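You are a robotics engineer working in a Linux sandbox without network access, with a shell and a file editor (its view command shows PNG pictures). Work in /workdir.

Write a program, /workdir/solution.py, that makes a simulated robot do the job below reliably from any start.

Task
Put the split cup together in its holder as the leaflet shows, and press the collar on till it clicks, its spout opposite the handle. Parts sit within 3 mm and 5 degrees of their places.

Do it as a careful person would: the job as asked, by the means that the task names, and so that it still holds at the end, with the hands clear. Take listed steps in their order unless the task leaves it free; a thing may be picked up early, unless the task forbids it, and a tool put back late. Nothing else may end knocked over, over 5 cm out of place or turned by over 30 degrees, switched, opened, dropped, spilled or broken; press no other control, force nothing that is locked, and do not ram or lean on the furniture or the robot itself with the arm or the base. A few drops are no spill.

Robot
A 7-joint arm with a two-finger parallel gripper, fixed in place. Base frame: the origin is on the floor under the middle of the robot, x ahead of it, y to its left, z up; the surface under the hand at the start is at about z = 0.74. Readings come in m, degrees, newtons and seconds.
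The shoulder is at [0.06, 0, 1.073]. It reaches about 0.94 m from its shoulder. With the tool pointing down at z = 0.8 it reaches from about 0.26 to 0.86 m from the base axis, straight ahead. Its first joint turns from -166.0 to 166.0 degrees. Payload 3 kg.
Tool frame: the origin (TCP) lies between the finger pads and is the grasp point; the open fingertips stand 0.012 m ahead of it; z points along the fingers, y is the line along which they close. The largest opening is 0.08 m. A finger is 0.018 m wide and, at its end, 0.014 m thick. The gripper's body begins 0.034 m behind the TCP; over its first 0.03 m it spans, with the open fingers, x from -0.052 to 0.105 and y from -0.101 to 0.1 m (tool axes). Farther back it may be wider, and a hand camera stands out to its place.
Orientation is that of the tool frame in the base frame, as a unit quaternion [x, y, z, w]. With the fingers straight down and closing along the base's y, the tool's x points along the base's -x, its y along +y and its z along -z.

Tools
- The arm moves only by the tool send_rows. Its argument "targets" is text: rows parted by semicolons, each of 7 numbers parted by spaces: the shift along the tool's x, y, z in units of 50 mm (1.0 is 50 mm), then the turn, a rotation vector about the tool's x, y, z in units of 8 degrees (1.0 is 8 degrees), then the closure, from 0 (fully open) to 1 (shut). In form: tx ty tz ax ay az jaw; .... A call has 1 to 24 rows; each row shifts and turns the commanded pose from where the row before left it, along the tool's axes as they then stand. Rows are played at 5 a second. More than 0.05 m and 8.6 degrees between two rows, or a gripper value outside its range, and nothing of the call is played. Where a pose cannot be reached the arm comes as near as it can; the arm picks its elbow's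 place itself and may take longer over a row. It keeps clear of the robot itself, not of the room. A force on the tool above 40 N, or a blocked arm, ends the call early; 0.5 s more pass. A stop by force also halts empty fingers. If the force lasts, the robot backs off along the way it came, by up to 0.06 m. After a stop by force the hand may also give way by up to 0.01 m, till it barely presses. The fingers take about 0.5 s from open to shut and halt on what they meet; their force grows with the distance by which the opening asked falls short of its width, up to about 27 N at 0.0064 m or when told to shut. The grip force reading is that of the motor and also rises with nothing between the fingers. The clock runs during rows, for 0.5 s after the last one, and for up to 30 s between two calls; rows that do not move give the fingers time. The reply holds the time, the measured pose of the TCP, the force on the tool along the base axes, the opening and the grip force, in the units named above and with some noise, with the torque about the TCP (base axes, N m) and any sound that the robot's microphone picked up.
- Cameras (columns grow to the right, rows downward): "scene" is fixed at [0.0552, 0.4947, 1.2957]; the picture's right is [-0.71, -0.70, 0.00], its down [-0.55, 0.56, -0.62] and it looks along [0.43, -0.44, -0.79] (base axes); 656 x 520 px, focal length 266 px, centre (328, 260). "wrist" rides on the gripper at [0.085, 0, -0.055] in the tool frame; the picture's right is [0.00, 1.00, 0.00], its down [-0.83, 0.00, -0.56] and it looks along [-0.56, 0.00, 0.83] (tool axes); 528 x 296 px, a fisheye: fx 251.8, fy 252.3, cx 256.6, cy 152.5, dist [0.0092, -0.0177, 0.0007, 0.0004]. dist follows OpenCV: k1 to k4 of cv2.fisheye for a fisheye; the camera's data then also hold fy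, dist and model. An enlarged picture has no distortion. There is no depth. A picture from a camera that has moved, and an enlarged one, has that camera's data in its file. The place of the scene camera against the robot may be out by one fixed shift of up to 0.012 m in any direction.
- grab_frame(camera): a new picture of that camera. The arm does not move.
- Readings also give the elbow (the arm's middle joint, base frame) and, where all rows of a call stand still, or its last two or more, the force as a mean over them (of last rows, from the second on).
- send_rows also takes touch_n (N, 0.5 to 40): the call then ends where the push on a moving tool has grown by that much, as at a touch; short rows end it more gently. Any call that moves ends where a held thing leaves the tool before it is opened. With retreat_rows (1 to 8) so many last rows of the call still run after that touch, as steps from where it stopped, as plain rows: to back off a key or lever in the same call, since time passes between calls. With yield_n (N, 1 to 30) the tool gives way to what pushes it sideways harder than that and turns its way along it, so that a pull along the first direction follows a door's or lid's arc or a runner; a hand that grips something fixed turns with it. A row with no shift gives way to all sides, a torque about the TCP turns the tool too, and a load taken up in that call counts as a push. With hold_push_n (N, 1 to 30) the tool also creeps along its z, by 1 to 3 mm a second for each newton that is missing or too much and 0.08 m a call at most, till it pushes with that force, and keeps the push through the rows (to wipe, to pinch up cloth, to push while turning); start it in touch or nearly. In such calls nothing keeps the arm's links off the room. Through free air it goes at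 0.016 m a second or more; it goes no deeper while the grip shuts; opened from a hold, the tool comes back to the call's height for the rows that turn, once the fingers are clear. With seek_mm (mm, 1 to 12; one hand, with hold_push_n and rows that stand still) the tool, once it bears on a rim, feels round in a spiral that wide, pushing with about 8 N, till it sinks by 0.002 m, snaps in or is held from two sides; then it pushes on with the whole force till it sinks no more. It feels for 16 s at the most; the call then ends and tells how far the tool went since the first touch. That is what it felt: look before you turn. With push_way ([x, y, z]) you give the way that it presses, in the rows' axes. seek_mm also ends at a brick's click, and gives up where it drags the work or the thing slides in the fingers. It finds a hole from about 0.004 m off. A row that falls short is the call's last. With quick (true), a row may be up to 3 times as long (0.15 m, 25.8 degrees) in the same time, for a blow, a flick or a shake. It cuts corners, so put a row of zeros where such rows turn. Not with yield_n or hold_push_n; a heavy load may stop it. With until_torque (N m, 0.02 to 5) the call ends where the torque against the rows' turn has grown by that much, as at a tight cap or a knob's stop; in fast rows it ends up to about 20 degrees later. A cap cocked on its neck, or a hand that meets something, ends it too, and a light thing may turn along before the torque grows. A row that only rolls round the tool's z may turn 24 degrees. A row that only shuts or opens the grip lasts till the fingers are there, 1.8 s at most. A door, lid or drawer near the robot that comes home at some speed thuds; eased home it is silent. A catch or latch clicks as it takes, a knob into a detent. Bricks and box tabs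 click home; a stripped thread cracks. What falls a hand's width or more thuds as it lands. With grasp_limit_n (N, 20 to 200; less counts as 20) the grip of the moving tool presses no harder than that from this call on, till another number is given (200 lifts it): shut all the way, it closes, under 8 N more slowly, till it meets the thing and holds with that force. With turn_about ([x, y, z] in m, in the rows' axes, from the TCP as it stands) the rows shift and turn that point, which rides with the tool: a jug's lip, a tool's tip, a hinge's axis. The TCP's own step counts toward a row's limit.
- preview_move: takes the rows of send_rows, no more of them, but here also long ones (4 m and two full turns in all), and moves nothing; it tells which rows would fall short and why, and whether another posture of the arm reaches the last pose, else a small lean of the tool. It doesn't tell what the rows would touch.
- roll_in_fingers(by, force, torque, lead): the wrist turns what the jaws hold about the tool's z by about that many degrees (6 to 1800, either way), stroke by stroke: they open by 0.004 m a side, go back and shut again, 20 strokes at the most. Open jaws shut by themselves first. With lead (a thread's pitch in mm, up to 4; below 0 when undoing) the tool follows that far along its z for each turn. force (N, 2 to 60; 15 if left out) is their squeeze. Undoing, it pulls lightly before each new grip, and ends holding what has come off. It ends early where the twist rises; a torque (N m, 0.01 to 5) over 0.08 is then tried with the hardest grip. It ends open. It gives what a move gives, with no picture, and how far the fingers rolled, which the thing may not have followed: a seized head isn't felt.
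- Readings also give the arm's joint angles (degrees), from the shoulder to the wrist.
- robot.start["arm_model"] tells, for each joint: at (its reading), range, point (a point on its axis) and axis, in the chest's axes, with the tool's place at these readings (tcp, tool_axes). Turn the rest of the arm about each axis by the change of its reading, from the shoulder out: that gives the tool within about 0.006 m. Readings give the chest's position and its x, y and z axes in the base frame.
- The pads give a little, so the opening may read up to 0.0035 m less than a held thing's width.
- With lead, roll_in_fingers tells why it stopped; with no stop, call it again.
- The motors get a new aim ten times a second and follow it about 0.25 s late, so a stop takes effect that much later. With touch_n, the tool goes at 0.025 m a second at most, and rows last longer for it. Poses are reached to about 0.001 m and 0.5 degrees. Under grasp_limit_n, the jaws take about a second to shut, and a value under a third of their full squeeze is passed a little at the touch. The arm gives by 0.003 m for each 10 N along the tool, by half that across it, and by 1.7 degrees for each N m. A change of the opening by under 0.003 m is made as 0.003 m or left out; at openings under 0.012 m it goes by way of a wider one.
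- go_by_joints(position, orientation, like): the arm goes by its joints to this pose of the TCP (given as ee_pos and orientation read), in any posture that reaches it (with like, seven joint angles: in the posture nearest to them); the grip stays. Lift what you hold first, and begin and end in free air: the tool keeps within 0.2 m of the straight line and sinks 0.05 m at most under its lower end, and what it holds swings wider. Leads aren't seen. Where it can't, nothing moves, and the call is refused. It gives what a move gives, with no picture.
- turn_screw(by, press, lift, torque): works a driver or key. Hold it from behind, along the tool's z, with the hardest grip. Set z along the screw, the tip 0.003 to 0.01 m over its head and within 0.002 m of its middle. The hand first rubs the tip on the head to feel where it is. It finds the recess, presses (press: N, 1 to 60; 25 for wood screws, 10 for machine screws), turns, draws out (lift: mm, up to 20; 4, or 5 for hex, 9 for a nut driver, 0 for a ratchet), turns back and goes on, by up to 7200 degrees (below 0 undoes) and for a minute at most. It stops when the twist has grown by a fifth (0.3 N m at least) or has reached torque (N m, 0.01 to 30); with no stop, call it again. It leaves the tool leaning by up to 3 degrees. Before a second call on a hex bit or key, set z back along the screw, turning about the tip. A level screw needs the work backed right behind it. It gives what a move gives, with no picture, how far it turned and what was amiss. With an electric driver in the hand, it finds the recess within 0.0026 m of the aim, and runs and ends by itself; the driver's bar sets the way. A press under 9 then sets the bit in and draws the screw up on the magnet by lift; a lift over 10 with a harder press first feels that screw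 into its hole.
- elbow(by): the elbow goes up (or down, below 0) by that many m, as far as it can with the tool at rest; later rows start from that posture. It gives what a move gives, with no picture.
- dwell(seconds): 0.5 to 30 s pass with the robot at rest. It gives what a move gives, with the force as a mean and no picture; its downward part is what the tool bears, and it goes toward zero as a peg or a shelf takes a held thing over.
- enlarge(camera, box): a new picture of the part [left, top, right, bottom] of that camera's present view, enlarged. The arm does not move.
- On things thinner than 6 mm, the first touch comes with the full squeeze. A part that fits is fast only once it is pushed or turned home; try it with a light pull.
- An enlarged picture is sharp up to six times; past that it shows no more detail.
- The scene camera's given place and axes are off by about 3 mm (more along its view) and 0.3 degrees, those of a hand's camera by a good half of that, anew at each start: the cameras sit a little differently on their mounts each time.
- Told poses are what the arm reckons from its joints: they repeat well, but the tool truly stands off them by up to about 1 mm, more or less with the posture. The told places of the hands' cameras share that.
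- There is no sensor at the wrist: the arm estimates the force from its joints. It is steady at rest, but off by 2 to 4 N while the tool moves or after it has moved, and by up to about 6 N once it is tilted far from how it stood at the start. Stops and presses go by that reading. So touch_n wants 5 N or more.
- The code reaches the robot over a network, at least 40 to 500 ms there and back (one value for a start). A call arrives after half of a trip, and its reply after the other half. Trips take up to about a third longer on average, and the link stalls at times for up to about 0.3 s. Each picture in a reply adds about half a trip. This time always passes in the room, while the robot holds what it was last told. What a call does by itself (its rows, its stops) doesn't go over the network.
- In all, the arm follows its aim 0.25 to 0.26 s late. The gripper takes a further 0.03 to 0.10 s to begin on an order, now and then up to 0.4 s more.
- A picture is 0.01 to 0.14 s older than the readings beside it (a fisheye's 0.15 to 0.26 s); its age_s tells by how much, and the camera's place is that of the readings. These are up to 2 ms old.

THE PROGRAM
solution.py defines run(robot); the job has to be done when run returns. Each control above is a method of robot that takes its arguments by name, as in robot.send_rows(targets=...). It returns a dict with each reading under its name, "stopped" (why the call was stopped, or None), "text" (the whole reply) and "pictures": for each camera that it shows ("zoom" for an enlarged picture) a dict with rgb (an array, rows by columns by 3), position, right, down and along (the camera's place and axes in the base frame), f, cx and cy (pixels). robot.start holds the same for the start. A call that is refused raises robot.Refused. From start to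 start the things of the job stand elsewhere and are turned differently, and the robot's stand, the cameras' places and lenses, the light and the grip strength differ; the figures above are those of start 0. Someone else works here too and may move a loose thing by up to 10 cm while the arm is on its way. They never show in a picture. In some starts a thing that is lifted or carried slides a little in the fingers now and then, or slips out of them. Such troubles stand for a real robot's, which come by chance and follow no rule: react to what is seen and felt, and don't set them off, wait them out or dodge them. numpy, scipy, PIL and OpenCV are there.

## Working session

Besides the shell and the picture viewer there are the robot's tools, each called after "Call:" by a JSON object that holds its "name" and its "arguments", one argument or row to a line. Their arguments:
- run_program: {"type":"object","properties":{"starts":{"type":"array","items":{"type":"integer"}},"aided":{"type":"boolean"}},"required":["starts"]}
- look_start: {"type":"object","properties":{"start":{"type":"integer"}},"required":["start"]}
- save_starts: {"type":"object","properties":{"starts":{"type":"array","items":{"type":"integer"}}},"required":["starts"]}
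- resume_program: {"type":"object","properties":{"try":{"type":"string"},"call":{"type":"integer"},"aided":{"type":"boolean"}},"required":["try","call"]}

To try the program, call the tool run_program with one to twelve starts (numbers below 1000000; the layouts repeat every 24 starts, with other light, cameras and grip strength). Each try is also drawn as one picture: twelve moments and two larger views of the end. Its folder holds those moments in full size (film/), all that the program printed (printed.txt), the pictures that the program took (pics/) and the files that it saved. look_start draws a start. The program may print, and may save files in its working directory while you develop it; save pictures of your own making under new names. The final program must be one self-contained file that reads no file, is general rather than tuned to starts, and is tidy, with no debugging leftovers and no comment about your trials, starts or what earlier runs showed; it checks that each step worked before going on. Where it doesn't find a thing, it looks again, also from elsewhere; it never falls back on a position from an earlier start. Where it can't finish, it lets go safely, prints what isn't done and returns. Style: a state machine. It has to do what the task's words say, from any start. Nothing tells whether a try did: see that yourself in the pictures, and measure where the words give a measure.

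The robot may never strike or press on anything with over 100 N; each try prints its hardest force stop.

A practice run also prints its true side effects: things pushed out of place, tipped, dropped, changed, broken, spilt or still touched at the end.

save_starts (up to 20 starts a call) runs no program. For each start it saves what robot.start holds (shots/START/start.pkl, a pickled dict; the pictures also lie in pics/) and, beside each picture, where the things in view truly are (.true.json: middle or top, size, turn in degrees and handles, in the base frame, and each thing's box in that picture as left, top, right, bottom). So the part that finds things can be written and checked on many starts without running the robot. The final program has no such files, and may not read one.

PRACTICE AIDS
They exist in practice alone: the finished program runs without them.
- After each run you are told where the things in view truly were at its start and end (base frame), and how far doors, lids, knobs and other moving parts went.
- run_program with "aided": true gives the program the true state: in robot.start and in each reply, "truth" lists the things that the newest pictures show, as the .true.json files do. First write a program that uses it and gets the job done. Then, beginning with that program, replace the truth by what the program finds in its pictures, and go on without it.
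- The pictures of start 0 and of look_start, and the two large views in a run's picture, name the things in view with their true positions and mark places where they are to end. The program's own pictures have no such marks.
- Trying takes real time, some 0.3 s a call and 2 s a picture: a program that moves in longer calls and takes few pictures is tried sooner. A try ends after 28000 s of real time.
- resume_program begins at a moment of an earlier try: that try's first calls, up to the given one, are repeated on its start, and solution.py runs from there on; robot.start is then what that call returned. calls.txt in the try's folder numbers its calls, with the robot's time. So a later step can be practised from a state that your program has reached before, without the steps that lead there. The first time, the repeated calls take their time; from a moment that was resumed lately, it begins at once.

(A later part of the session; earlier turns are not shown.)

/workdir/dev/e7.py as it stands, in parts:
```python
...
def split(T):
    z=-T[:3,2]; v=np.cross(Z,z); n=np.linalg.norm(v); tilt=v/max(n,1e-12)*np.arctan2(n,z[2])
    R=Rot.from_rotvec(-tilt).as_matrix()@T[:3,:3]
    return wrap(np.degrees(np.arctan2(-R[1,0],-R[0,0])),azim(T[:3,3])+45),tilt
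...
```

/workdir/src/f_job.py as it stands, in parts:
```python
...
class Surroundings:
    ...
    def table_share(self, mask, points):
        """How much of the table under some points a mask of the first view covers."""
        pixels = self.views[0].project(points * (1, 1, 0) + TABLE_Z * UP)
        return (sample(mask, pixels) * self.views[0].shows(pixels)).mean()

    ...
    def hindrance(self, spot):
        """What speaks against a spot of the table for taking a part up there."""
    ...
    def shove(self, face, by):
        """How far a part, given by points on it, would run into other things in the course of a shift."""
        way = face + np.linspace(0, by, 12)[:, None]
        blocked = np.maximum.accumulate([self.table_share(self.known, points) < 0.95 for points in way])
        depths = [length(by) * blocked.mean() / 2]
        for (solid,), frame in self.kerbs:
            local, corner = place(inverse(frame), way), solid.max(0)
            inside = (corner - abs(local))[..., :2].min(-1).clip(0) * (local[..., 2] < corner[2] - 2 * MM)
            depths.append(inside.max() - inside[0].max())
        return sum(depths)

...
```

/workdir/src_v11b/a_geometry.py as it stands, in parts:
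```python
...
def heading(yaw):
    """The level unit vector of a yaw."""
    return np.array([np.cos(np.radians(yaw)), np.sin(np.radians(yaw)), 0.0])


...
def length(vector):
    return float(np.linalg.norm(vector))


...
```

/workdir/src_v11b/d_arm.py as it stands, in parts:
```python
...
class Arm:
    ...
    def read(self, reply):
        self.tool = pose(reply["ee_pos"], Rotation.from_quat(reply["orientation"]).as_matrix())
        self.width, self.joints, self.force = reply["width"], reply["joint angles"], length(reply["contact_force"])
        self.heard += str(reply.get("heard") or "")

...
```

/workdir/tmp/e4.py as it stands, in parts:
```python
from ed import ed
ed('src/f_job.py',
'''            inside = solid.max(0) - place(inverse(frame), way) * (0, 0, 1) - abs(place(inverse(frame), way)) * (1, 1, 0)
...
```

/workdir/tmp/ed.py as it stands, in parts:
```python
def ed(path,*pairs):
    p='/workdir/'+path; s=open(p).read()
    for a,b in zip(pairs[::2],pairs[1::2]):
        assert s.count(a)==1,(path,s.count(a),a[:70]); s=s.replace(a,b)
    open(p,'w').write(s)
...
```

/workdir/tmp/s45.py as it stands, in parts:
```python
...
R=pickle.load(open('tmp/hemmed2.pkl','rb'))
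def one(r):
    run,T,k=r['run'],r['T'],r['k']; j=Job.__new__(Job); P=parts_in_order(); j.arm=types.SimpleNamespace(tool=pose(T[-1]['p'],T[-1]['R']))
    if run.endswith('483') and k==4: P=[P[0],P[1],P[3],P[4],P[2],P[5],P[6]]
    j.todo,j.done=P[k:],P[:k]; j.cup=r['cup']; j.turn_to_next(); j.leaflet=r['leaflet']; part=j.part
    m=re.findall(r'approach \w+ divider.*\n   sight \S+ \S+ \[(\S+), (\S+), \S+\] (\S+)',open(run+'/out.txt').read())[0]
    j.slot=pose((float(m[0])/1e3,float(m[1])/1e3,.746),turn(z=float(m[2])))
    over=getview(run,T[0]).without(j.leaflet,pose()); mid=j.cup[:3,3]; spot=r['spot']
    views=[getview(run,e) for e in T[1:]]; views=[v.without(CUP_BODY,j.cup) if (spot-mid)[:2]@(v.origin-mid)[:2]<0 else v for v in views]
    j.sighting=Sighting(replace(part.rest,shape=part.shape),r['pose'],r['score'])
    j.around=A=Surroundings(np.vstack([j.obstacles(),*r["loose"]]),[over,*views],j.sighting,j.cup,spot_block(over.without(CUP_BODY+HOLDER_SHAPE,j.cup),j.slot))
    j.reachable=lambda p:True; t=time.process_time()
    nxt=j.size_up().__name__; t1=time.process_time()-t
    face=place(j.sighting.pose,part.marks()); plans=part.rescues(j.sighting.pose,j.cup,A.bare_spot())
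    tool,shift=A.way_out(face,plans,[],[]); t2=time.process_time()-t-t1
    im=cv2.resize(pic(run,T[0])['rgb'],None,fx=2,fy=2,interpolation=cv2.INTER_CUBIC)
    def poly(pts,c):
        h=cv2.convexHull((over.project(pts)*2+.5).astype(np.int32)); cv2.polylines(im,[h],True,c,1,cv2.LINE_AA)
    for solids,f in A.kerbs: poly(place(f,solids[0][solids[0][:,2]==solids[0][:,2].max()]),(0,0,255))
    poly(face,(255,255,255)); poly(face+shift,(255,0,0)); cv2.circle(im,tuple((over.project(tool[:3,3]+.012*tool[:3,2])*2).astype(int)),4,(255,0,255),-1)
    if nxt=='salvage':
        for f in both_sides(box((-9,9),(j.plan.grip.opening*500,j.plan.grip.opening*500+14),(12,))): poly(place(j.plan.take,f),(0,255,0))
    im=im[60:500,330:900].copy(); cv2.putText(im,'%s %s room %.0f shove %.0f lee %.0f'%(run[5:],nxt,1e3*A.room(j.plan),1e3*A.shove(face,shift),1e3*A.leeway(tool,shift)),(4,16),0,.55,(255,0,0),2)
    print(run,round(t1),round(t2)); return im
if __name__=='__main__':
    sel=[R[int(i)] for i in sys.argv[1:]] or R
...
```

View /workdir/tmp/a.png

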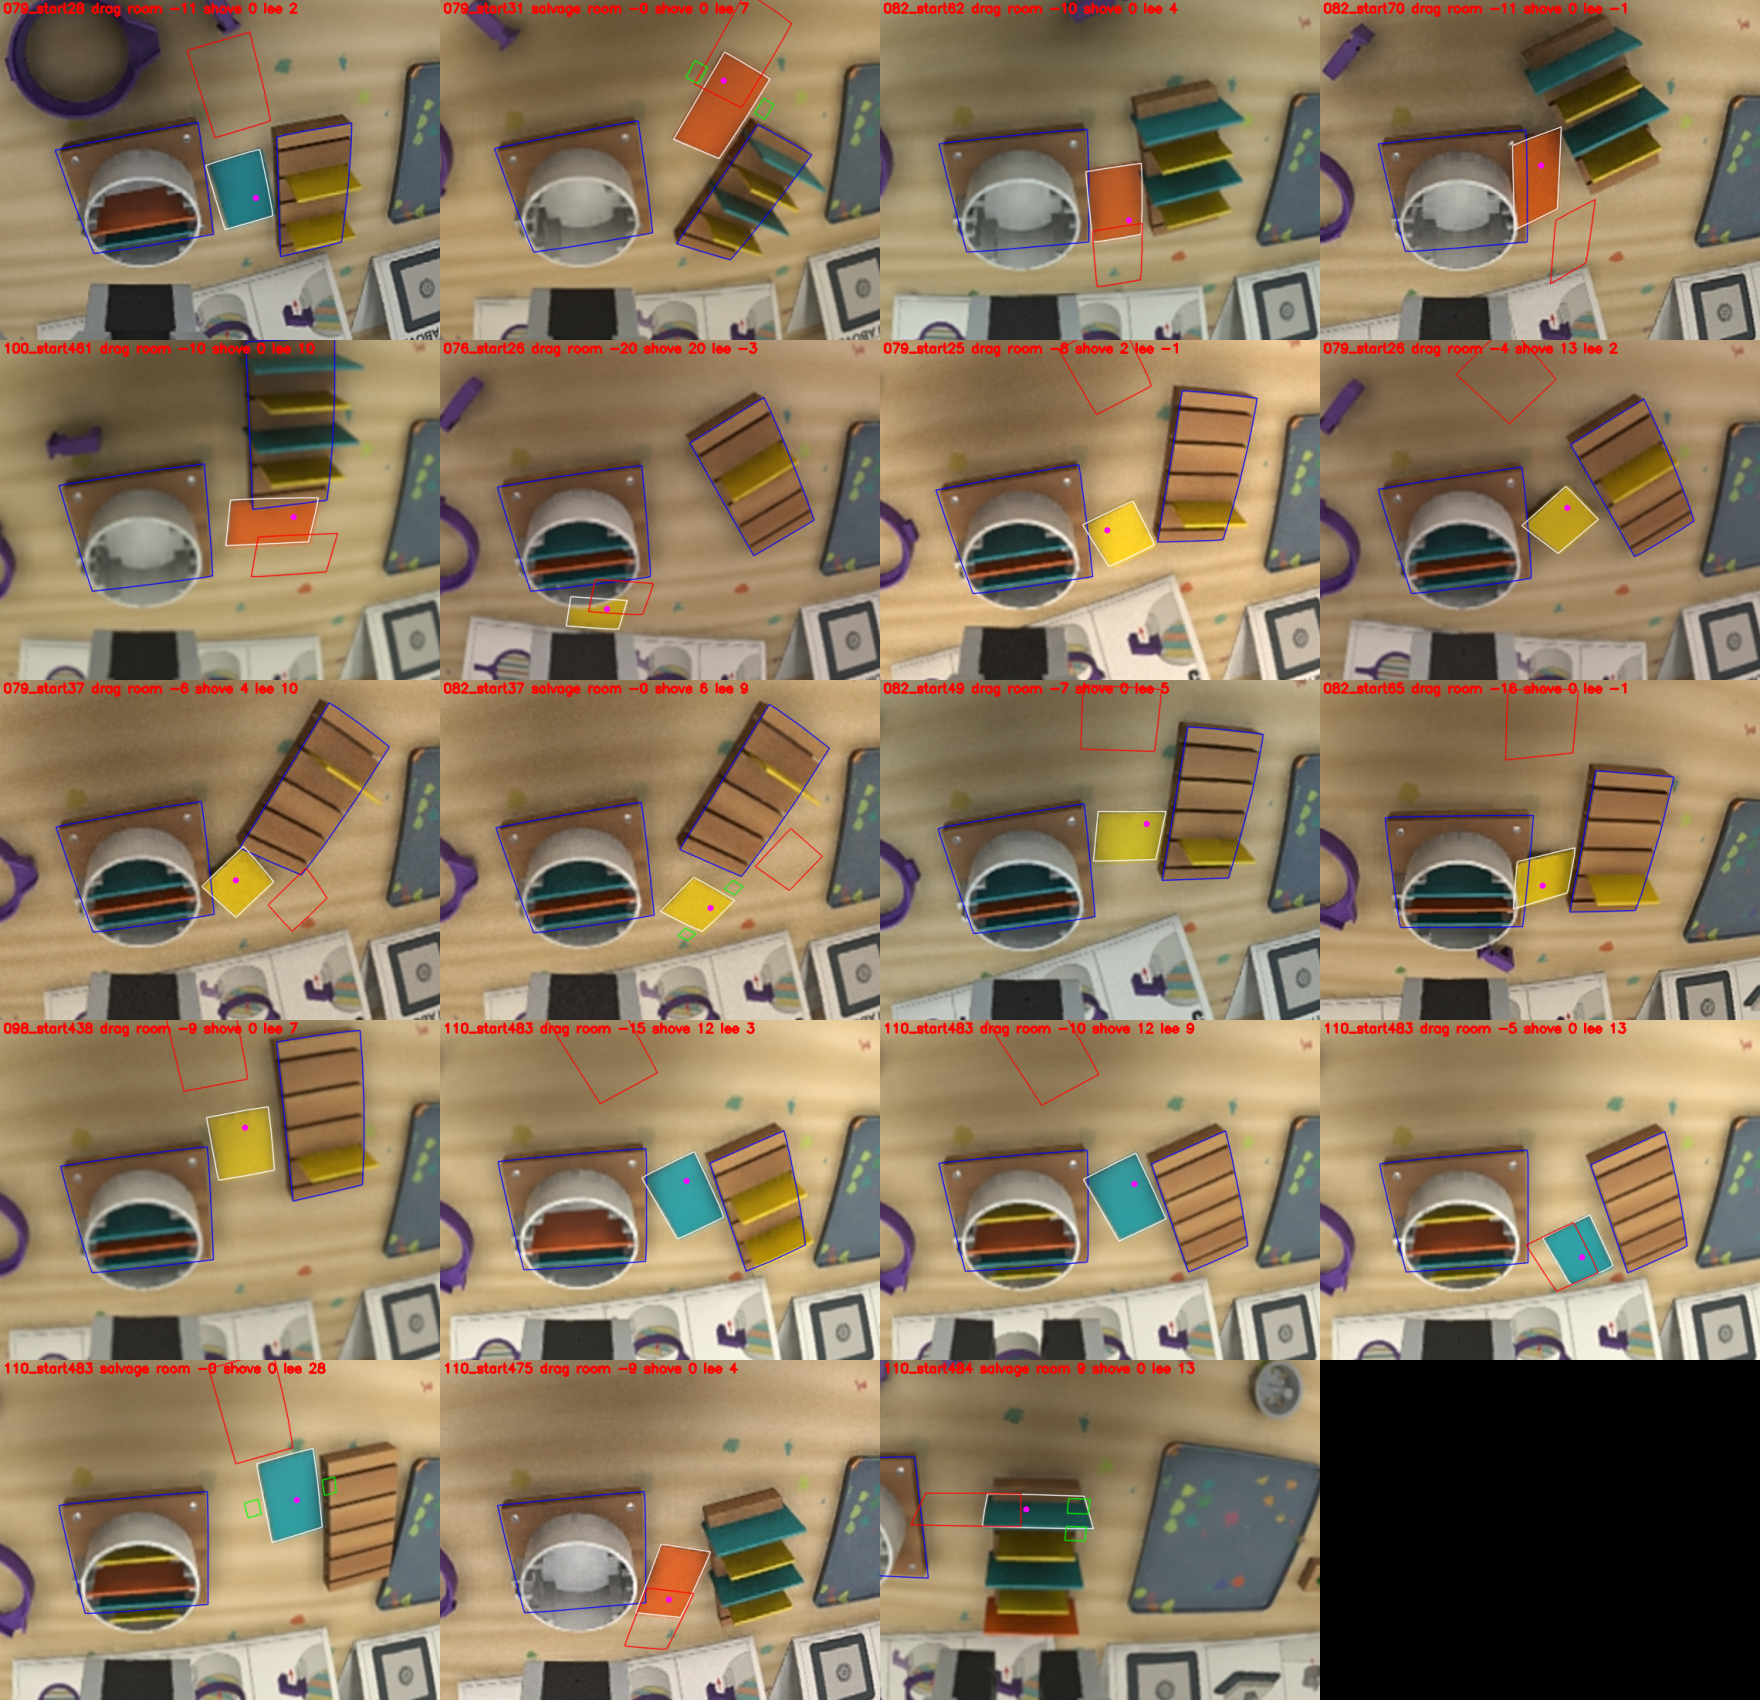

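```bash
cd /workdir && cat > tmp/s46.py <<'P'
exec(open('/workdir/tmp/s45.py').read().split("if __name__")[0].replace("    tool,shift=A.way_out","    globals().update(A=A,face=face,over=over,j=j,plans=plans)\n    tool,shift=A.way_out"))
im=one(R[5])
print(np.round(j.sighting.pose,3), np.round(j.cup,3))
for way in range(0,360,30):
    by=.1*heading(way); W=face+np.linspace(0,by,12)[:,None]
    print(way,np.round([A.table_share(A.known,p) for p in W],2),round(1e3*A.shove(face,by)),round(A.hindrance(A.middle+by),2))
k=cv2.resize((A.known*255).astype(np.uint8),None,fx=2,fy=2)[60:500,330:900]
cv2.imwrite('tmp/a.png',np.hstack([im[...,::-1],np.dstack([k]*3)]))
P
python3 tmp/s46.py
```

```text
runs/076_start26 0 12
[[ 0.498  0.055 -0.866  0.786]
 [-0.867  0.042 -0.496  0.556]
 [ 0.009  0.998  0.069  0.741]
 [ 0.     0.     0.     1.   ]] [[ 0.718  0.696  0.     0.667]
 [-0.696  0.718 -0.     0.447]
 [-0.     0.     1.     0.808]
 [ 0.     0.     0.     1.   ]]
0 [0.83 0.73 0.65 0.52 0.39 0.29 0.17 0.09 0.   0.   0.   0.  ] 50 7.95
30 [0.83 0.7  0.57 0.44 0.3  0.17 0.05 0.   0.   0.   0.   0.  ] 50 8.55
60 [0.83 0.71 0.61 0.47 0.32 0.21 0.1  0.   0.01 0.   0.   0.  ] 50 8.33
90 [0.83 0.77 0.68 0.6  0.55 0.47 0.44 0.38 0.36 0.3  0.29 0.22] 50 7.11
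120 [0.83 0.82 0.81 0.81 0.81 0.83 0.84 0.83 0.85 0.86 0.91 0.94] 50 4.9
150 [0.83 0.91 0.94 1.   1.   1.   1.   1.   0.98 0.95 0.95 0.97] 50 2.88
180 [0.83 0.94 1.   1.   1.   1.   1.   1.   1.   1.   1.   1.  ] 80 2.35
210 [0.83 0.97 1.   1.   1.   1.   1.   1.   1.   1.   1.   1.  ] 118 2.46
240 [0.83 0.95 1.   1.   1.   1.   1.   1.   1.   1.   1.   1.  ] 106 2.72
270 [0.83 0.94 1.   1.   1.   1.   1.   1.   1.   1.   1.   1.  ] 77 3.03
300 [0.83 0.86 0.86 0.87 0.89 0.9  0.9  0.91 0.93 0.93 0.93 0.94] 50 4.33
330 [0.83 0.81 0.71 0.69 0.61 0.57 0.51 0.43 0.4  0.29 0.28 0.16] 50 6.61
```

View /workdir/tmp/a.png

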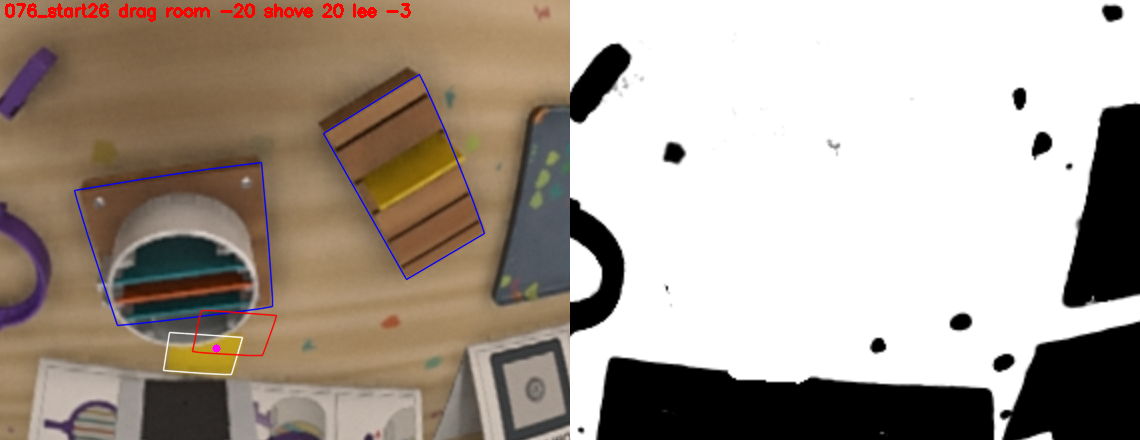

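```bash
cd /workdir/tmp && python3 - <<'P'
from ed import ed
ed('src/f_job.py', '''        blocked = np.maximum.accumulate([self.table_share(self.known, points) < 0.95 for points in way])
        depths = [length(by) * blocked.mean() / 2]
''', '''        clear = np.array([self.table_share(self.known, points) for points in way])
        depths = [length(by) * np.maximum.accumulate(clear < clear[0] - 0.05).mean() / 2]
''')
P
cd /workdir && dev/build.sh && python3 tmp/s45.py 5 2 3 17 && cat dev/logs.py && grep -n "search\|STOP" runs/110_start483/out.txt | head; grep -n "search\|STOP" runs/110_start475/out.txt | head -5; grep -n "search\|STOP" runs/110_start484/out.txt | head -5; grep -n "search\|STOP" runs/100_start461/out.txt | head -5;  grep -n "search\|STOP" runs/098_start438/out.txt | head -5
```

```text
1908 solution.py
runs/082_start62 0 12
runs/082_start70 0 7
runs/076_start26 0 13
runs/110_start475 0 12
import sys,pickle,json,glob,cv2,numpy as np
sys.path.insert(0,'/workdir/dev')
from mont import mont
def pic(run,e):
    f=f"{run}/pics/{e['n']:03d}_{e['cam']}"
    c=json.load(open(f+'.json'))
    for k in ('position','right','down','along','dist'):
        if k in c: c[k]=np.array(c[k])
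    c['rgb']=cv2.imread(f+'.png')[:,:,::-1].copy()
    return c
def load(run):
    L=pickle.load(open(run+'/log.pkl','rb'))
    files=sorted(glob.glob(run+'/pics/*.png'),key=lambda f:int(f.split('/')[-1].split('_')[0]))
    files=[f for f in files if not f.split('/')[-1].startswith('000')]
    if len(files)==len(L)+1: files=files[1:]
    if len(files)==len(L):
        for e,f in zip(L,files): e['n']=int(f.split('/')[-1].split('_')[0])
    else: print('count mismatch',run,len(files),len(L))
    return L
if __name__=='__main__':
    ims=[]
    for spec in sys.argv[3:]:
        run,tags=spec.split(':'); L=load(run)
        for tag in tags.split(','):
            k=0
            if '#' in tag: tag,k=tag.split('#'); k=int(k)
            e=[e for e in L if e['tag'].startswith(tag)][k]
            im=pic(run,e)['rgb']; cv2.putText(im,f"{run[-7:]} {e['tag']}",(4,18),0,0.6,(255,0,0),2); ims.append(im)
    mont(ims,int(sys.argv[1]),int(sys.argv[2]))
54:   STOP stopped in row 15: the held thing left the tool; the commanded pose is now the measured one [0.5057, 0.455, 0.8833] [-0.7, -0.1, -0.2]
59:search medium divider #79 t123 Q [-6.4, 38.2, 48.4, 107.1, -36.0, 51.4, -75.6]
82:search medium divider #112 t191
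107:search medium divider #148 t259 Q [-13.4, 45.0, 57.9, 106.0, -45.8, 56.5, -69.9]
112:search medium divider #164 t308 Q [-86.3, -63.5, 119.8, 85.0, 58.2, 66.2, 62.7]
120:search medium divider #182 t348
127:search medium divider #199 t398
135:search medium divider #216 t434
142:search medium divider #232 t479
150:search medium divider #249 t515 Q [3.8, 71.1, 69.4, 83.5, -67.7, 72.8, -170.3]
19:   STOP stopped in row 16: the held thing left the tool; the commanded pose is now the measured one [0.4978, 0.4538, 0.883] [0.4, 1.6, 0.4]
24:search long divider #29 t48
47:search long divider #63 t120
70:search long divider #97 t190
93:search long divider #130 t257 Q [-98.6, -28.1, 133.9, 119.3, 29.3, 44.3, -118.0]
38:search long divider #55 t91
71:   STOP stopped in row 15: the held thing left the tool; the commanded pose is now the measured one [0.123, 0.6842, 0.883] [-2.0, -0.1, -0.5]
76:search medium divider #111 t190 Q [39.4, 46.5, 45.7, 92.3, -37.7, 57.7, -83.1]
99:search medium divider #144 t255 Q [31.9, 53.9, 57.5, 91.2, -49.6, 63.5, -77.6]
123:search medium divider #179 t323 Q [30.2, 56.7, 61.0, 90.7, -53.6, 65.6, -75.6]
18:   STOP stopped in row 3: the held thing left the tool; the commanded pose is now the measured one [0.0688, 0.5699, 0.8817] [-1.1, -1.5, -0.2]
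23:search long divider #30 t46
98:search long divider #135 t215
106:search long divider #151 t250 Q [41.4, 49.5, 60.4, 110.2, -54.1, 54.8, -44.2]
112:search long divider #169 t301
71:   STOP stopped in row 13: the held thing left the tool; the commanded pose is now the measured one [0.5711, 0.4817, 0.8829] [-0.4, 0.0, 1.6]
76:search short divider #105 t158
102:search short divider #143 t221 Q [0.9, 58.2, 50.7, 75.4, -45.4, 67.0, -79.8]
107:search short divider #159 t263
```

View /workdir/tmp/a.png

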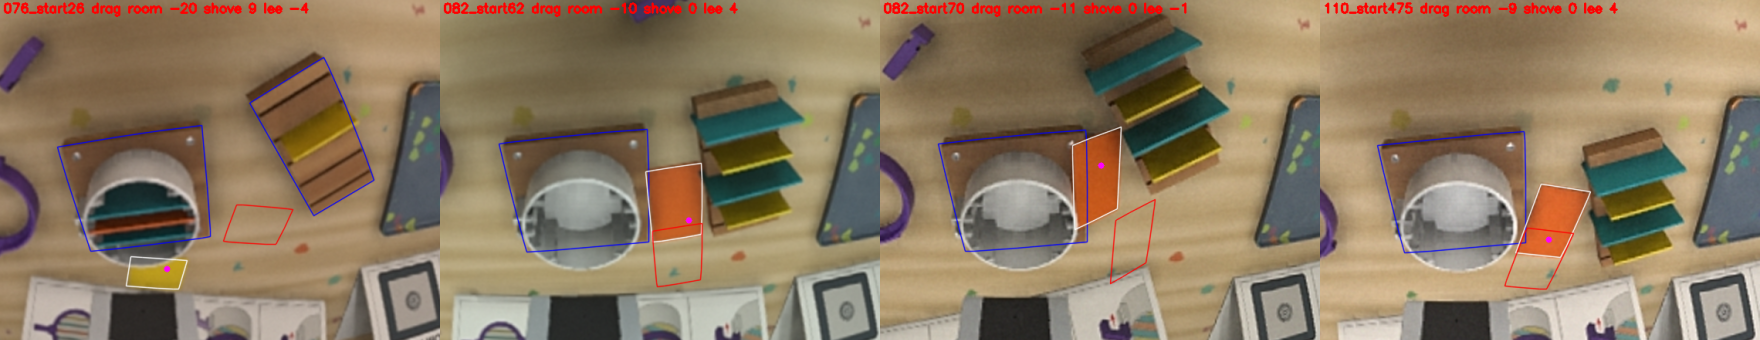

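```bash
cd /workdir && cat src/b_view.py src/c_find.py; grep -n "BLOCK\|HOLDER" src/a_geometry.py
```

```text
# ---------------------------------------------------------------- pictures

# Colours as (hue, its tolerance, least saturation, most saturation), with the white put right.
PURPLE, RED = (275, 45, 0.22, 2), (12, 12, 0.62, 2)
YELLOW, TEAL = (50, 14, 0.58, 2), (172, 28, 0.18, 2)
BROWN, GREY = (24, 6, 0.35, 0.65), (0, 360, -1, 0.16)
BARE_WOOD, BLOCK_WOOD = (38, 6.5, 0.2, 0.5), (28.5, 4.5, 0.38, 0.65)


class View:
    """A picture and its camera, with the colour cast (white) taken out."""

    def __init__(self, picture, white, origin=None):
        self.rgb = cv2.GaussianBlur((picture["rgb"] / white).astype(np.float32), (0, 0), 0.7)
        self.hsv = cv2.cvtColor(self.rgb / 255, cv2.COLOR_RGB2HSV)
        self.size = self.rgb.shape[:2]
        self.hidden = np.zeros(self.size, bool)
        self.origin = np.asarray(picture["position"] if origin is None else origin, float)
        self.axes = np.array([picture["right"], picture["down"], picture["along"]], float)
        self.focal = np.array([picture["f"], picture.get("fy", picture["f"])], float)
        self.centre = np.array([picture["cx"], picture["cy"]], float) - 0.5
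        self.fisheye = picture["dist"] if picture.get("model") == "fisheye" else None
        self.maps = {}

    def likeness(self, colour):
        """How much each pixel has this colour, from 0 to 1."""
        if colour not in self.maps:
            hue, tolerance, least, most = colour
            h, s, v = np.moveaxis(self.hsv, -1, 0)
            margins = [(tolerance - abs(wrap(h - hue))) / 4, (s - least) / 0.08, (most - s) / 0.08, (v - 0.07) / 0.04]
            self.maps[colour] = np.clip(np.min(margins, 0) + 0.5, 0, 1)
        return self.maps[colour]

    def radius(self, angle):
        """How far from the centre, in focal lengths, a ray at this angle to the axis falls."""
        if self.fisheye is None:
            return np.tan(np.minimum(angle, 1.5))
        return angle * np.polyval([*self.fisheye[::-1], 1.0], angle ** 2)

    def project(self, points):
        local = (np.asarray(points) - self.origin) @ self.axes.T
        aside = np.linalg.norm(local[..., :2], axis=-1, keepdims=True) + 1e-12
        angle = np.minimum(np.arctan2(aside, local[..., 2:]), 1.6)
        return self.centre + self.focal * self.radius(angle) * local[..., :2] / aside

    def on_level(self, pixel, z):
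        """The point at height z that a pixel shows, or None if it looks past that level."""
        aside = (np.asarray(pixel, float) - self.centre) / self.focal + 1e-9
        angles = np.linspace(0, 1.45, 600)
        angle = np.interp(length(aside), self.radius(angles), angles)
        ray = np.r_[np.sin(angle) * aside / length(aside), np.cos(angle)] @ self.axes
        return self.origin + ray * (z - self.origin[2]) / ray[2] if ray[2] < -0.2 else None

    def scale(self, point):
        """Pixels to the metre at a point."""
        return self.focal[0] / length(point - self.origin)

    def shows(self, pixels):
        within = ((pixels >= 2) & (pixels <= np.array(self.size[::-1]) - 3)).all(-1)
        return within & (sample(self.hidden.view(np.uint8), pixels) < 0.5)

    def draw(self, solids, frame):
        """The mask that solids cover, and the hull of each as (corner numbers, pixels)."""
        mask, hulls = np.zeros(self.size, np.uint8), []
        pixels = self.project(place(frame, np.vstack(solids))).astype(np.float32)
        for corners in np.split(pixels, np.cumsum([len(solid) for solid in solids])[:-1]):
            order = cv2.convexHull(corners, returnPoints=False)[:, 0]
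            cv2.fillConvexPoly(mask, np.rint(corners[order] * 16).astype(np.int32), 1, shift=4)
            hulls.append((order, corners[order]))
        return mask, hulls

    def without(self, solids, frame):
        """The same view with what these solids cover left out of all measuring."""
        view = copy.copy(self)
        view.hidden = self.hidden | (grown(self.draw(solids, frame)[0], 4) > 0)
        return view

    def with_pale(self, colour, solids, frame):
        """The same view in which, on these solids, a colour also counts where a reflection washes it out."""
        hue, tolerance, least, most = colour
        pale = self.likeness((hue, tolerance - 3, min(least, 0.27), most)) * self.draw(solids, frame)[0]
        view = copy.copy(self)
        view.maps = {**self.maps, colour: np.maximum(self.likeness(colour), pale)}
        return view

    def share(self, colour, mask):
        """How much of a mask has this colour."""
        return float(self.likeness(colour)[mask > 0].mean()) if mask.any() else 0.0

    def outline(self, solids, frame):
        """Points on the visible outline of solids, in their own frame, and its outward normals."""
        mask, hulls = self.draw(solids, frame)
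        ends = np.vstack([np.stack([solid[order], solid[np.roll(order, -1)]], 1)
                          for solid, (order, _) in zip(solids, hulls)])
        runs = np.vstack([np.roll(corners, -1, 0) - corners for _, corners in hulls])
        spans = np.linalg.norm(runs, axis=1) + 1e-9
        counts = np.clip(np.rint(spans / 3), 0, 60).astype(int)
        edge = np.repeat(np.arange(len(counts)), counts)
        share = (np.arange(len(edge)) - np.repeat(np.cumsum(counts) - counts, counts) + 0.5) / counts[edge]
        points = ends[edge, 0] + share[:, None] * (ends[edge, 1] - ends[edge, 0])
        normals = (runs[:, ::-1] * (1, -1) / spans[:, None])[edge]
        pixels = self.project(place(frame, points))
        keep = self.shows(pixels) & (sample(mask, pixels + 2.2 * normals) < 0.3)
        return points[keep], normals[keep]

    def edges(self, pixels, normals, colour, reach):
        """Where along each normal the thing ends, and how clearly. With no colour: where it gets darker."""
        steps = np.arange(-reach - 3, reach + 4)
        line = pixels[:, None] + steps[:, None] * normals[:, None]
        rgb = sample(self.rgb, line)
        slope = np.linalg.norm(rgb[:, 2:] - rgb[:, :-2], axis=-1)
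        if colour is None:
            level = np.log(rgb.sum(-1) + 30)
            drop = (level[:, 2:-4] - level[:, 4:-2]) * 6
        else:
            level = sample(self.likeness(colour), line)
            drop = np.maximum(level[:, :-6], level[:, 1:-5]) - np.minimum(level[:, 5:-1], level[:, 6:])
        peak = (slope[:, 2:-2] >= slope[:, 1:-3]) & (slope[:, 2:-2] >= slope[:, 3:-1])
        clear = np.clip(drop, 0, 1) * peak * slope[:, 2:-2] / (slope[:, 2:-2] + 12) * self.shows(line[:, 3:-3])
        best = np.argmax(clear * np.exp(-0.5 * (steps[3:-3] / reach) ** 2), 1)
        rows = np.arange(len(best))
        before, at, after = (slope[rows, best + k] for k in (1, 2, 3))
        between = np.clip((after - before) / (2 * np.maximum(2 * at - before - after, 1e-6)), -0.5, 0.5)
        return steps[3:-3][best] + between, clear[rows, best]


def sample(image, pixels):
    """Values of a picture at pixels given as (..., 2), between the pixels' centres too."""
    if image.ndim == 3:
        return np.stack([sample(image[..., channel], pixels) for channel in range(3)], -1)
    return map_coordinates(image, [pixels[..., 1], pixels[..., 0]], np.float32, order=1, mode="nearest")


def grown(mask, by):
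    return cv2.dilate(mask, cv2.getStructuringElement(cv2.MORPH_ELLIPSE, (2 * by + 1, 2 * by + 1)))


def white_of(picture):
    """The colour cast of a picture, from its bright and nearly grey pixels."""
    rgb = cv2.blur(picture["rgb"].astype(np.float32), (5, 5)).reshape(-1, 3)
    rgb = rgb[(rgb.min(1) > 80) & (rgb.max(1) < 250)]
    white = np.ones(3)
    for limit in (0.26, 0.18, 0.12):
        even = rgb / white
        pale = rgb[even.min(1) > (1 - limit) * even.max(1)]
        if len(pale) > 200:
            white = np.median(pale / pale.mean(1, keepdims=True), 0)
    return white


# ---------------------------------------------------------------- fitting shapes to pictures

def fit(views, solids, colour, guess, spread, reach=4.0):
    """Moves a guessed pose till the solids' outline lies on edges of the pictures.

    The spread tells how far the guess may be off along (mm) and about its own axes, the reach how
    far (mm) to look for edges at first. Gives the pose and the share of the outline that was found.
    """
    change, spread, support = np.zeros(6), np.asarray(spread, float), 0.0
    for stage in (1, 1, 0.6, 0.35, 0.2, 0):
        frame, marks = moved(guess, change), []
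        for view in views:
            points, normals = view.outline(solids, frame)
            pixels = view.project(place(frame, points))
            span = int(np.clip(reach * MM * stage * view.scale(frame[:3, 3]), 3, 40))
            offsets, clear = view.edges(pixels, normals, colour, span)
            # A long straight edge counts for little more than a short one.
            shares = 1 / ((normals @ normals.T > 0.97).sum(1) + 8)
            marks.append((view, points, normals, (pixels * normals).sum(1) + offsets, clear, shares, 0 * shares + span))
        targets, clear, shares, spans = (np.concatenate([mark[k] for mark in marks]) for k in (3, 4, 5, 6))
        if len(targets) < 12:
            return guess, 0.0

        def misses(trial):
            return targets - np.concatenate([(view.project(place(moved(guess, trial), points)) * normals).sum(1)
                                             for view, points, normals, *_ in marks])

        miss = misses(change)
        slopes = np.stack([(miss - misses(change + 0.05 * axis)) / 0.05 for axis in np.eye(6)], 1)
        step = np.zeros(6)
        for softness in (1, 0.6, 0.35, 0.35):
            weights = 25 * shares * clear / (1 + ((miss - slopes @ step) / (softness * spans)) ** 2) ** 2
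            weighted = slopes.T * weights
            step = np.linalg.solve(weighted @ slopes + np.diag(spread ** -2), weighted @ miss - change / spread ** 2)
        change += step
        support = float(np.average((clear > 0.15) & (abs(miss - slopes @ step) < 1.5), weights=shares))
    return moved(guess, change), support


def best_fit(view, solids, colour, guesses, spread, reach=3.0):
    """The best of the fits that begin at several guesses."""
    return max((fit([view], solids, colour, guess, spread, reach) for guess in guesses), key=lambda trial: trial[1])


def stencil(view, solids, frame):
    """Weights that add up to 1 over the solids and to -1 over a band around them."""
    mask = view.draw(solids, frame)[0]
    band = grown(mask, int(np.clip(3 * MM * view.scale(frame[:3, 3]), 2, 12))) - mask
    mask, band = mask * ~view.hidden, band * ~view.hidden
    return (mask / max(mask.sum(), 1) - band / max(band.sum(), 1)).astype(np.float32)


def agreement(view, solids, colour, frame):
    """1 where the colour fills the solids' outline and no more, 0 where it has nothing to do with it."""
    return float((stencil(view, solids, frame) * view.likeness(colour)).sum())


# ---------------------------------------------------------------- finding the cup

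TABLE_Z = 0.74
RIM_Z = TABLE_Z + 0.068
CUP_FLOOR_Z = TABLE_Z + 0.009
HOLDER_Z = TABLE_Z + 0.018
BLOCK_Z = TABLE_Z + 0.022


def spot_cup(view):
    """The middle of a grey disc of the cup's size in a brown holder, where the arm can work; or None."""
    cell = 0.004
    xs, ys = np.meshgrid(np.arange(-0.9, 1.0, cell), np.arange(-0.95, 0.95, cell))
    radii = np.hypot(*np.meshgrid(*[np.arange(-18, 19) * cell] * 2))
    disc, band = radii < 0.050, (radii > 0.057) & (radii < 0.067)

    def mean_over(area, colour, z):
        pixels = view.project(np.dstack([xs, ys, np.full_like(xs, z)]))
        level = sample(view.likeness(colour), pixels) * view.shows(pixels)
        return cv2.filter2D(level, -1, area / area.sum())

    rim = mean_over(disc, GREY, RIM_Z) - mean_over(band, GREY, RIM_Z)
    workable = (abs(np.hypot(xs, ys) - 0.65) < 0.35) & (xs > -0.4 * abs(ys))
    score = workable * rim * np.minimum(mean_over(band, BROWN, HOLDER_Z) / 0.3, 1)
    best = np.unravel_index(np.argmax(score), score.shape)
    return np.array([xs[best], ys[best], RIM_Z]) if score[best] > 0.3 else None


def spot_leaflet(view, middle):
    """The leaflet as solids in the base frame: it leans back from where the table behind the cup ends at paper."""
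    behind = pose((*middle[:2], TABLE_Z), turn(z=bearing(middle) - 90))
    ys, xs = np.meshgrid(np.arange(0.06, 0.33, 0.003), np.arange(-0.28, 0.28, 0.01))
    pixels = view.project(place(behind, np.dstack([xs, ys, 0 * xs])))
    shown = view.without(CUP_BODY, pose(middle)).shows(pixels)
    wood, paper = (cv2.blur(sample(view.likeness(colour), pixels) * shown, (4, 1)) for colour in (BARE_WOOD, GREY))
    edges = np.minimum(wood[:, :-6], paper[:, 6:])
    clear = edges.max(1) > 0.6
    if clear.sum() < 12:
        return []
    slope, offset = siegelslopes(ys[0, 3 + edges[clear].argmax(1)], xs[clear, 0])
    foot = behind @ pose((0, offset, 0), turn(z=bearing((1, slope))) @ turn(x=-30))
    return [place(foot, strip) for strip in LEAFLET_SHAPE]


def fit_rim(view, cup, reach=4.0, rise=1.0):
    """The cup's pose with its place measured anew, and how much of the rim bears that out."""
    return fit([view], CUP_RIM, None, cup, (reach, reach, rise, 0.1, 0.1, 0.01), reach)


def spot_slot(views, middle):
    """The cup's yaw, roughly: the side on which something grey stands out from its body."""
    clear = [(view, grown(view.draw(CUP_BODY, pose(middle))[0], 3) == 0) for view in views]

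    def greyness(yaw):
        masks = [(view, free & (view.draw(SLOT_BLOCK, pose(middle, turn(z=yaw)))[0] > 0)) for view, free in clear]
        return sum((view.likeness(GREY)[mask] - 0.6).sum() for view, mask in masks)

    return max(range(0, 360, 3), key=greyness)


def fit_slot(view, cup, doubt):
    """The cup's pose with its yaw measured on the handle's slot, and how much of the slot bears that out."""
    guesses = [spun(cup, yaw) for yaw in range(-doubt, doubt + 1)]
    turned, support = best_fit(view, SLOT_FACES, None, guesses, (0.1, 0.05, 0.1, 0.01, 0.01, 2), 1.0)
    return pose(cup[:3, 3], turn(z=bearing(turned[:3, 0]))), support


# ---------------------------------------------------------------- finding loose parts

@dataclass(eq=False)
class Rest:
    """A way for a part to stand or lie: what shows of it, how it is turned, and the height it rests on."""
    shape: list
    rotation: np.ndarray
    level: float
    yaws: range = range(0, 360, 10)
    spread: tuple = (5, 5, 0.6, 0.3, 0.3, 8)

    def at(self, spot, yaw):
        """The part's pose when the middle of what shows of it lies over a spot."""
        rotation = turn(z=yaw) @ self.rotation
        corners = np.vstack(self.shape) @ rotation.T
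        middle = rotation @ middle_of(self.shape)
        return pose([spot[0] - middle[0], spot[1] - middle[1], self.level - corners[:, 2].min()], rotation)


@dataclass
class Sighting:
    """A pose in which a part was seen, and how well the pictures bear it out, from 0 to 1."""
    rest: Rest
    pose: np.ndarray
    score: float

    @property
    def middle(self):
        return place(self.pose, middle_of(self.rest.shape))

    @property
    def upright(self):
        """The pose without the lean that a slot allows: fingers that lean would wedge the part in it."""
        return turned_about(self.pose, turn(z=bearing(self.pose[:3, 0])) @ self.pose[:3, :3].T, self.middle)


def middle_of(solids):
    corners = np.vstack(solids)
    return (corners.min(0) + corners.max(0)) / 2


def patches(view, colour, least_area, least_wood=0.0):
    """The middles (pixels) of the patches of a colour that aren't printed on white paper, with some table around."""
    coloured = np.uint8((view.likeness(colour) > 0.5) & ~view.hidden)
    count, labels, stats, middles = cv2.connectedComponentsWithStats(coloured)
    for label in range(1, count):
        spot = view.on_level(middles[label], TABLE_Z + 0.02)
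        if spot is None or stats[label, cv2.CC_STAT_AREA] < least_area * view.scale(spot) ** 2:
            continue
        mask = np.uint8(labels == label)
        near, far = ((grown(mask, by) > grown(mask, 3)) & ~view.hidden for by in (6, 20))
        if view.share(GREY, near) < 0.6 and view.share(BARE_WOOD, far) >= least_wood:
            yield middles[label]


def match(view, colour, rest, pixel):
    """Poses near a pixel in which a part fits the colour there, the best first."""
    height = place(rest.at((0, 0), 0), middle_of(rest.shape))[2]
    spot = view.on_level(pixel, height)
    if spot is None:
        return []
    slack = int(0.035 * view.scale(spot))
    level = np.pad(view.likeness(colour), slack)
    found = []
    for yaw in rest.yaws:
        weights = stencil(view, rest.shape, rest.at(spot, yaw))
        left, top, wide, high = cv2.boundingRect(np.uint8(weights != 0))
        if not wide:
            continue
        scores = cv2.matchTemplate(level[top:top + high + 2 * slack, left:left + wide + 2 * slack],
                                   weights[top:top + high, left:left + wide], cv2.TM_CCORR)
        _, score, _, where = cv2.minMaxLoc(scores)
        there = view.on_level(pixel + np.array(where) - slack, height)
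        if there is not None:
            found.append(Sighting(rest, rest.at(there, yaw), score))
    return sorted(found, key=lambda sighting: -sighting.score)


def tumbled_poses(views, solids, colour, spot):
    """Poses near a spot, however turned, in which solids cover much of their colour and little else; the best first."""
    random = np.random.default_rng(int(views[0].rgb.sum()))
    middle = middle_of(solids)
    owners = [solids[number] for number in np.linspace(0, len(solids) - 1, 60).round().astype(int)]
    points = np.array([random.dirichlet(np.full(len(solid), 1.5 / len(solid))) @ solid for solid in owners]) - middle
    levels = [cv2.GaussianBlur(view.likeness(colour) * ~view.hidden, (0, 0), MM * view.scale(spot)) for view in views]

    def merit(guesses):
        clouds = guesses[:, None, :3] + points @ Rotation.from_rotvec(guesses[:, 3:]).as_matrix().transpose(0, 2, 1)
        fills, areas = [], []
        for view, level in zip(views, levels):
            pixels = view.project(clouds)
            scatter = pixels - pixels.mean(1, keepdims=True)
            fills.append(sample(level, pixels) * (clouds[..., 2] > TABLE_Z - 3 * MM))
            areas.append(np.sqrt(abs(np.linalg.det(scatter.transpose(0, 2, 1) @ scatter))))
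        return (np.mean(fills, 0) ** 2).mean(1) * np.mean(np.mean(fills, 2) * areas, 0) ** 0.5

    guesses = np.c_[spot + random.normal(0, 0.02, (2500, 3)), Rotation.random(2500, random).as_rotvec()]
    scores = merit(guesses)
    for stride in np.geomspace(1, 0.1, 240):
        trials = guesses + stride * random.normal(0, np.repeat([0.008, 0.25], 3), guesses.shape)
        trial_scores = merit(trials)
        better = trial_scores > scores
        guesses[better], scores[better] = trials[better], trial_scores[better]
        keep = np.argsort(-scores)[:max(int(0.97 * len(scores)), 40)]
        guesses, scores = guesses[keep], scores[keep]
    return [pose(guess[:3], turn(*np.degrees(guess[3:]))) @ pose(-middle) for guess in guesses]


def refined(views, colour, rest, guess):
    """A sighting fitted to pictures, scored by its colour and its outline alike."""
    frame, support = fit(views, rest.shape, colour, guess, rest.spread)
    filling = np.mean([agreement(view, rest.shape, colour, frame) for view in views])
    return Sighting(rest, frame, (support + filling) / 2)


def spot_block(view, slot):
    """The pose of the slotted block, from where one of its five slots was last seen; or None."""
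    rest = Rest(BLOCK_SHAPE, np.eye(3), TABLE_Z, spread=(8, 8, 0.1, 0.1, 0.1, 8))
    guesses = [rest.at(place(slot, (0, aside * MM, 0)), bearing(slot[:3, 0])) for aside in range(-64, 65, 32)]
    best = max((refined([view], BLOCK_WOOD, rest, guess) for guess in guesses), key=lambda sighting: sighting.score)
    return best.pose if best.score > 0.45 else None
138:SLOT_BLOCK = [box((52, 61), (-11.5, 11.5), (-44.5, -8.5))]
141:HOLDER_SHAPE = [box(np.linspace(-68, 68, 15), np.linspace(-68, 68, 15), (-68, -50))]
144:BLOCK_SHAPE = [box(range(-40, 41, 10), range(-80, 81, 10), (0, 22))]
```

```bash
cd /workdir && ls -t tmp/*.py | head -12; cat tmp/s43.py; echo ------; cat tmp/s44.py; nproc
```

```text
tmp/s46.py
tmp/s45.py
tmp/e4.py
tmp/s44.py
tmp/e3.py
tmp/s43.py
tmp/s42.py
tmp/s41.py
tmp/e2.py
tmp/s40.py
tmp/s39.py
tmp/s38.py
exec(open('/workdir/tmp/s42.py').read().split("def one(run):\n    B=true_block(run)\n    if B is None: return []")[0])
def one(run):
    B=true_block(run)
    if B is None: return []
    with contextlib.redirect_stdout(io.StringIO()) as b: L=load(run)
    if b.getvalue(): return []
    out=[]; rnd=np.random.default_rng(1)
    for tag,k in (('find long',2),('find medium',0),('find short',-1),('find handle',1),('search',2)):
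        E=[e for e in L if e['tag'].startswith(tag) and e['cam']=='wrist']
        if not E: continue
        e=E[0]; v=getview(run,e).without(CUP_BODY+HOLDER,e['cup']); v2=copy.copy(v)
        v2.hidden=v.hidden|(grown(np.uint8(np.max([v.likeness(c) for c in (RED,TEAL,YELLOW)],0)>.5),2)>0)
        slot=moved(B,np.r_[rnd.normal(0,1.5),32*k+rnd.normal(0,1),0,0,0,rnd.normal(0,1)])
        G=[slot@pose((0,32*j*MM,0)) for j in range(-2,3)]
        res=[]
        for vv in (v,v2):
            S=sorted((refined([vv],BLOCK_WOOD,Block.rest,g) for g in G),key=lambda s:-s.score)
            res+=[length(change_between(B,S[0].pose)[:2]),S[0].score-S[1].score]
        sc=sorted(((v.share(BARE_WOOD,v.draw(Block.shape,g)[0])-v.share(BLOCK_WOOD,v.draw(Block.shape,g)[0]),i) for i,g in enumerate(G)))
        res+=[length(change_between(B,G[sc[0][1]])[:2]),sc[1][0]-sc[0][0]]
        out.append((run[5:],tag,*res))
    return out
if __name__=='__main__':
    runs=[r for r in sorted(glob.glob('runs/*_start*')) if int(r[5:8])>=76 and os.path.exists(r+'/log.pkl')]
    with Pool() as p: R=sum(p.map(one,runs,2),[])
    np.set_printoptions(suppress=True,linewidth=200)
    for tag in ('find long','find medium','find short','find handle','search'):
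        a=np.array([r[2:] for r in R if r[1]==tag]); print(tag,len(a),'bad',(a[:,::2]>10).sum(0),'err50/90',np.round(np.percentile(a[:,::2],[50,90],axis=0),1).T.tolist(),'margin 2/50',np.round(np.percentile(a[:,1::2],[2,50],axis=0),2).T.tolist())
    print([(r[0],r[1],*np.round(r[2:],2).tolist()) for r in R if r[4]>10 and 'handle' not in r[1]][:30])
------
import os
exec(open('/workdir/tmp/s41.py').read().split("def one")[0].replace("/workdir/src/","/workdir/src/"))
import types
CASES=[(r,0,k) for r,_,k in CASES]+[('110_start483',0,2),('110_start483',2,4),('110_start483',3,4),('110_start483',13,4),('110_start475',0,0),('110_start484',1,1)]
def build(c):
    run,nth,k=c; run='runs/'+run; L=load(run)
    S=[i for i,e in enumerate(L) if e['tag'].startswith('search') and e['cam']=='wrist']; i=S[nth]
    T=L[i:i+4]; j=Job.__new__(Job); P=parts_in_order(); j.arm=types.SimpleNamespace(tool=pose(T[-1]['p'],T[-1]['R']))
    if run.endswith('483') and nth: P=[P[0],P[1],P[3],P[4],P[2],P[5],P[6]]
    j.todo,j.done=P[k:],P[:k]; j.cup=T[0]['cup']; j.turn_to_next()
    e=[e for e in L if e['tag'].startswith('survey')][-1]; j.leaflet=spot_leaflet(getview(run,e),j.cup[:3,3])
    over=getview(run,T[0]).without(j.leaflet,pose()); spot=j.stray_spots(over)[0]; mid=j.cup[:3,3]
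    views=[getview(run,e) for e in T[1:]]; views=[v.without(CUP_BODY,j.cup) if (spot-mid)[:2]@(v.origin-mid)[:2]<0 else v for v in views]
    j.sighting=j.part.sight_anyhow(views,spot); lp=j.loose_parts(over)
    B=true_block(run)
    if B is None: B={7:pose((.44,.41,.74),turn(z=-45))}.get(int(run.split('start')[1])%24)
    return dict(run=run,T=T,k=k,cup=j.cup,pose=j.sighting.pose,score=j.sighting.score,loose=lp,spot=spot,leaflet=j.leaflet,B=B,order=[parts_in_order()[0].name]and[(p.name,p.seat) for p in P])
if __name__=='__main__':
    with Pool() as p: R=p.map(build,CASES,1)
    pickle.dump(R,open('tmp/hemmed2.pkl','wb')); print([(r['run'][5:],round(r['score'],2),r['B'] is None) for r in R])
2
```

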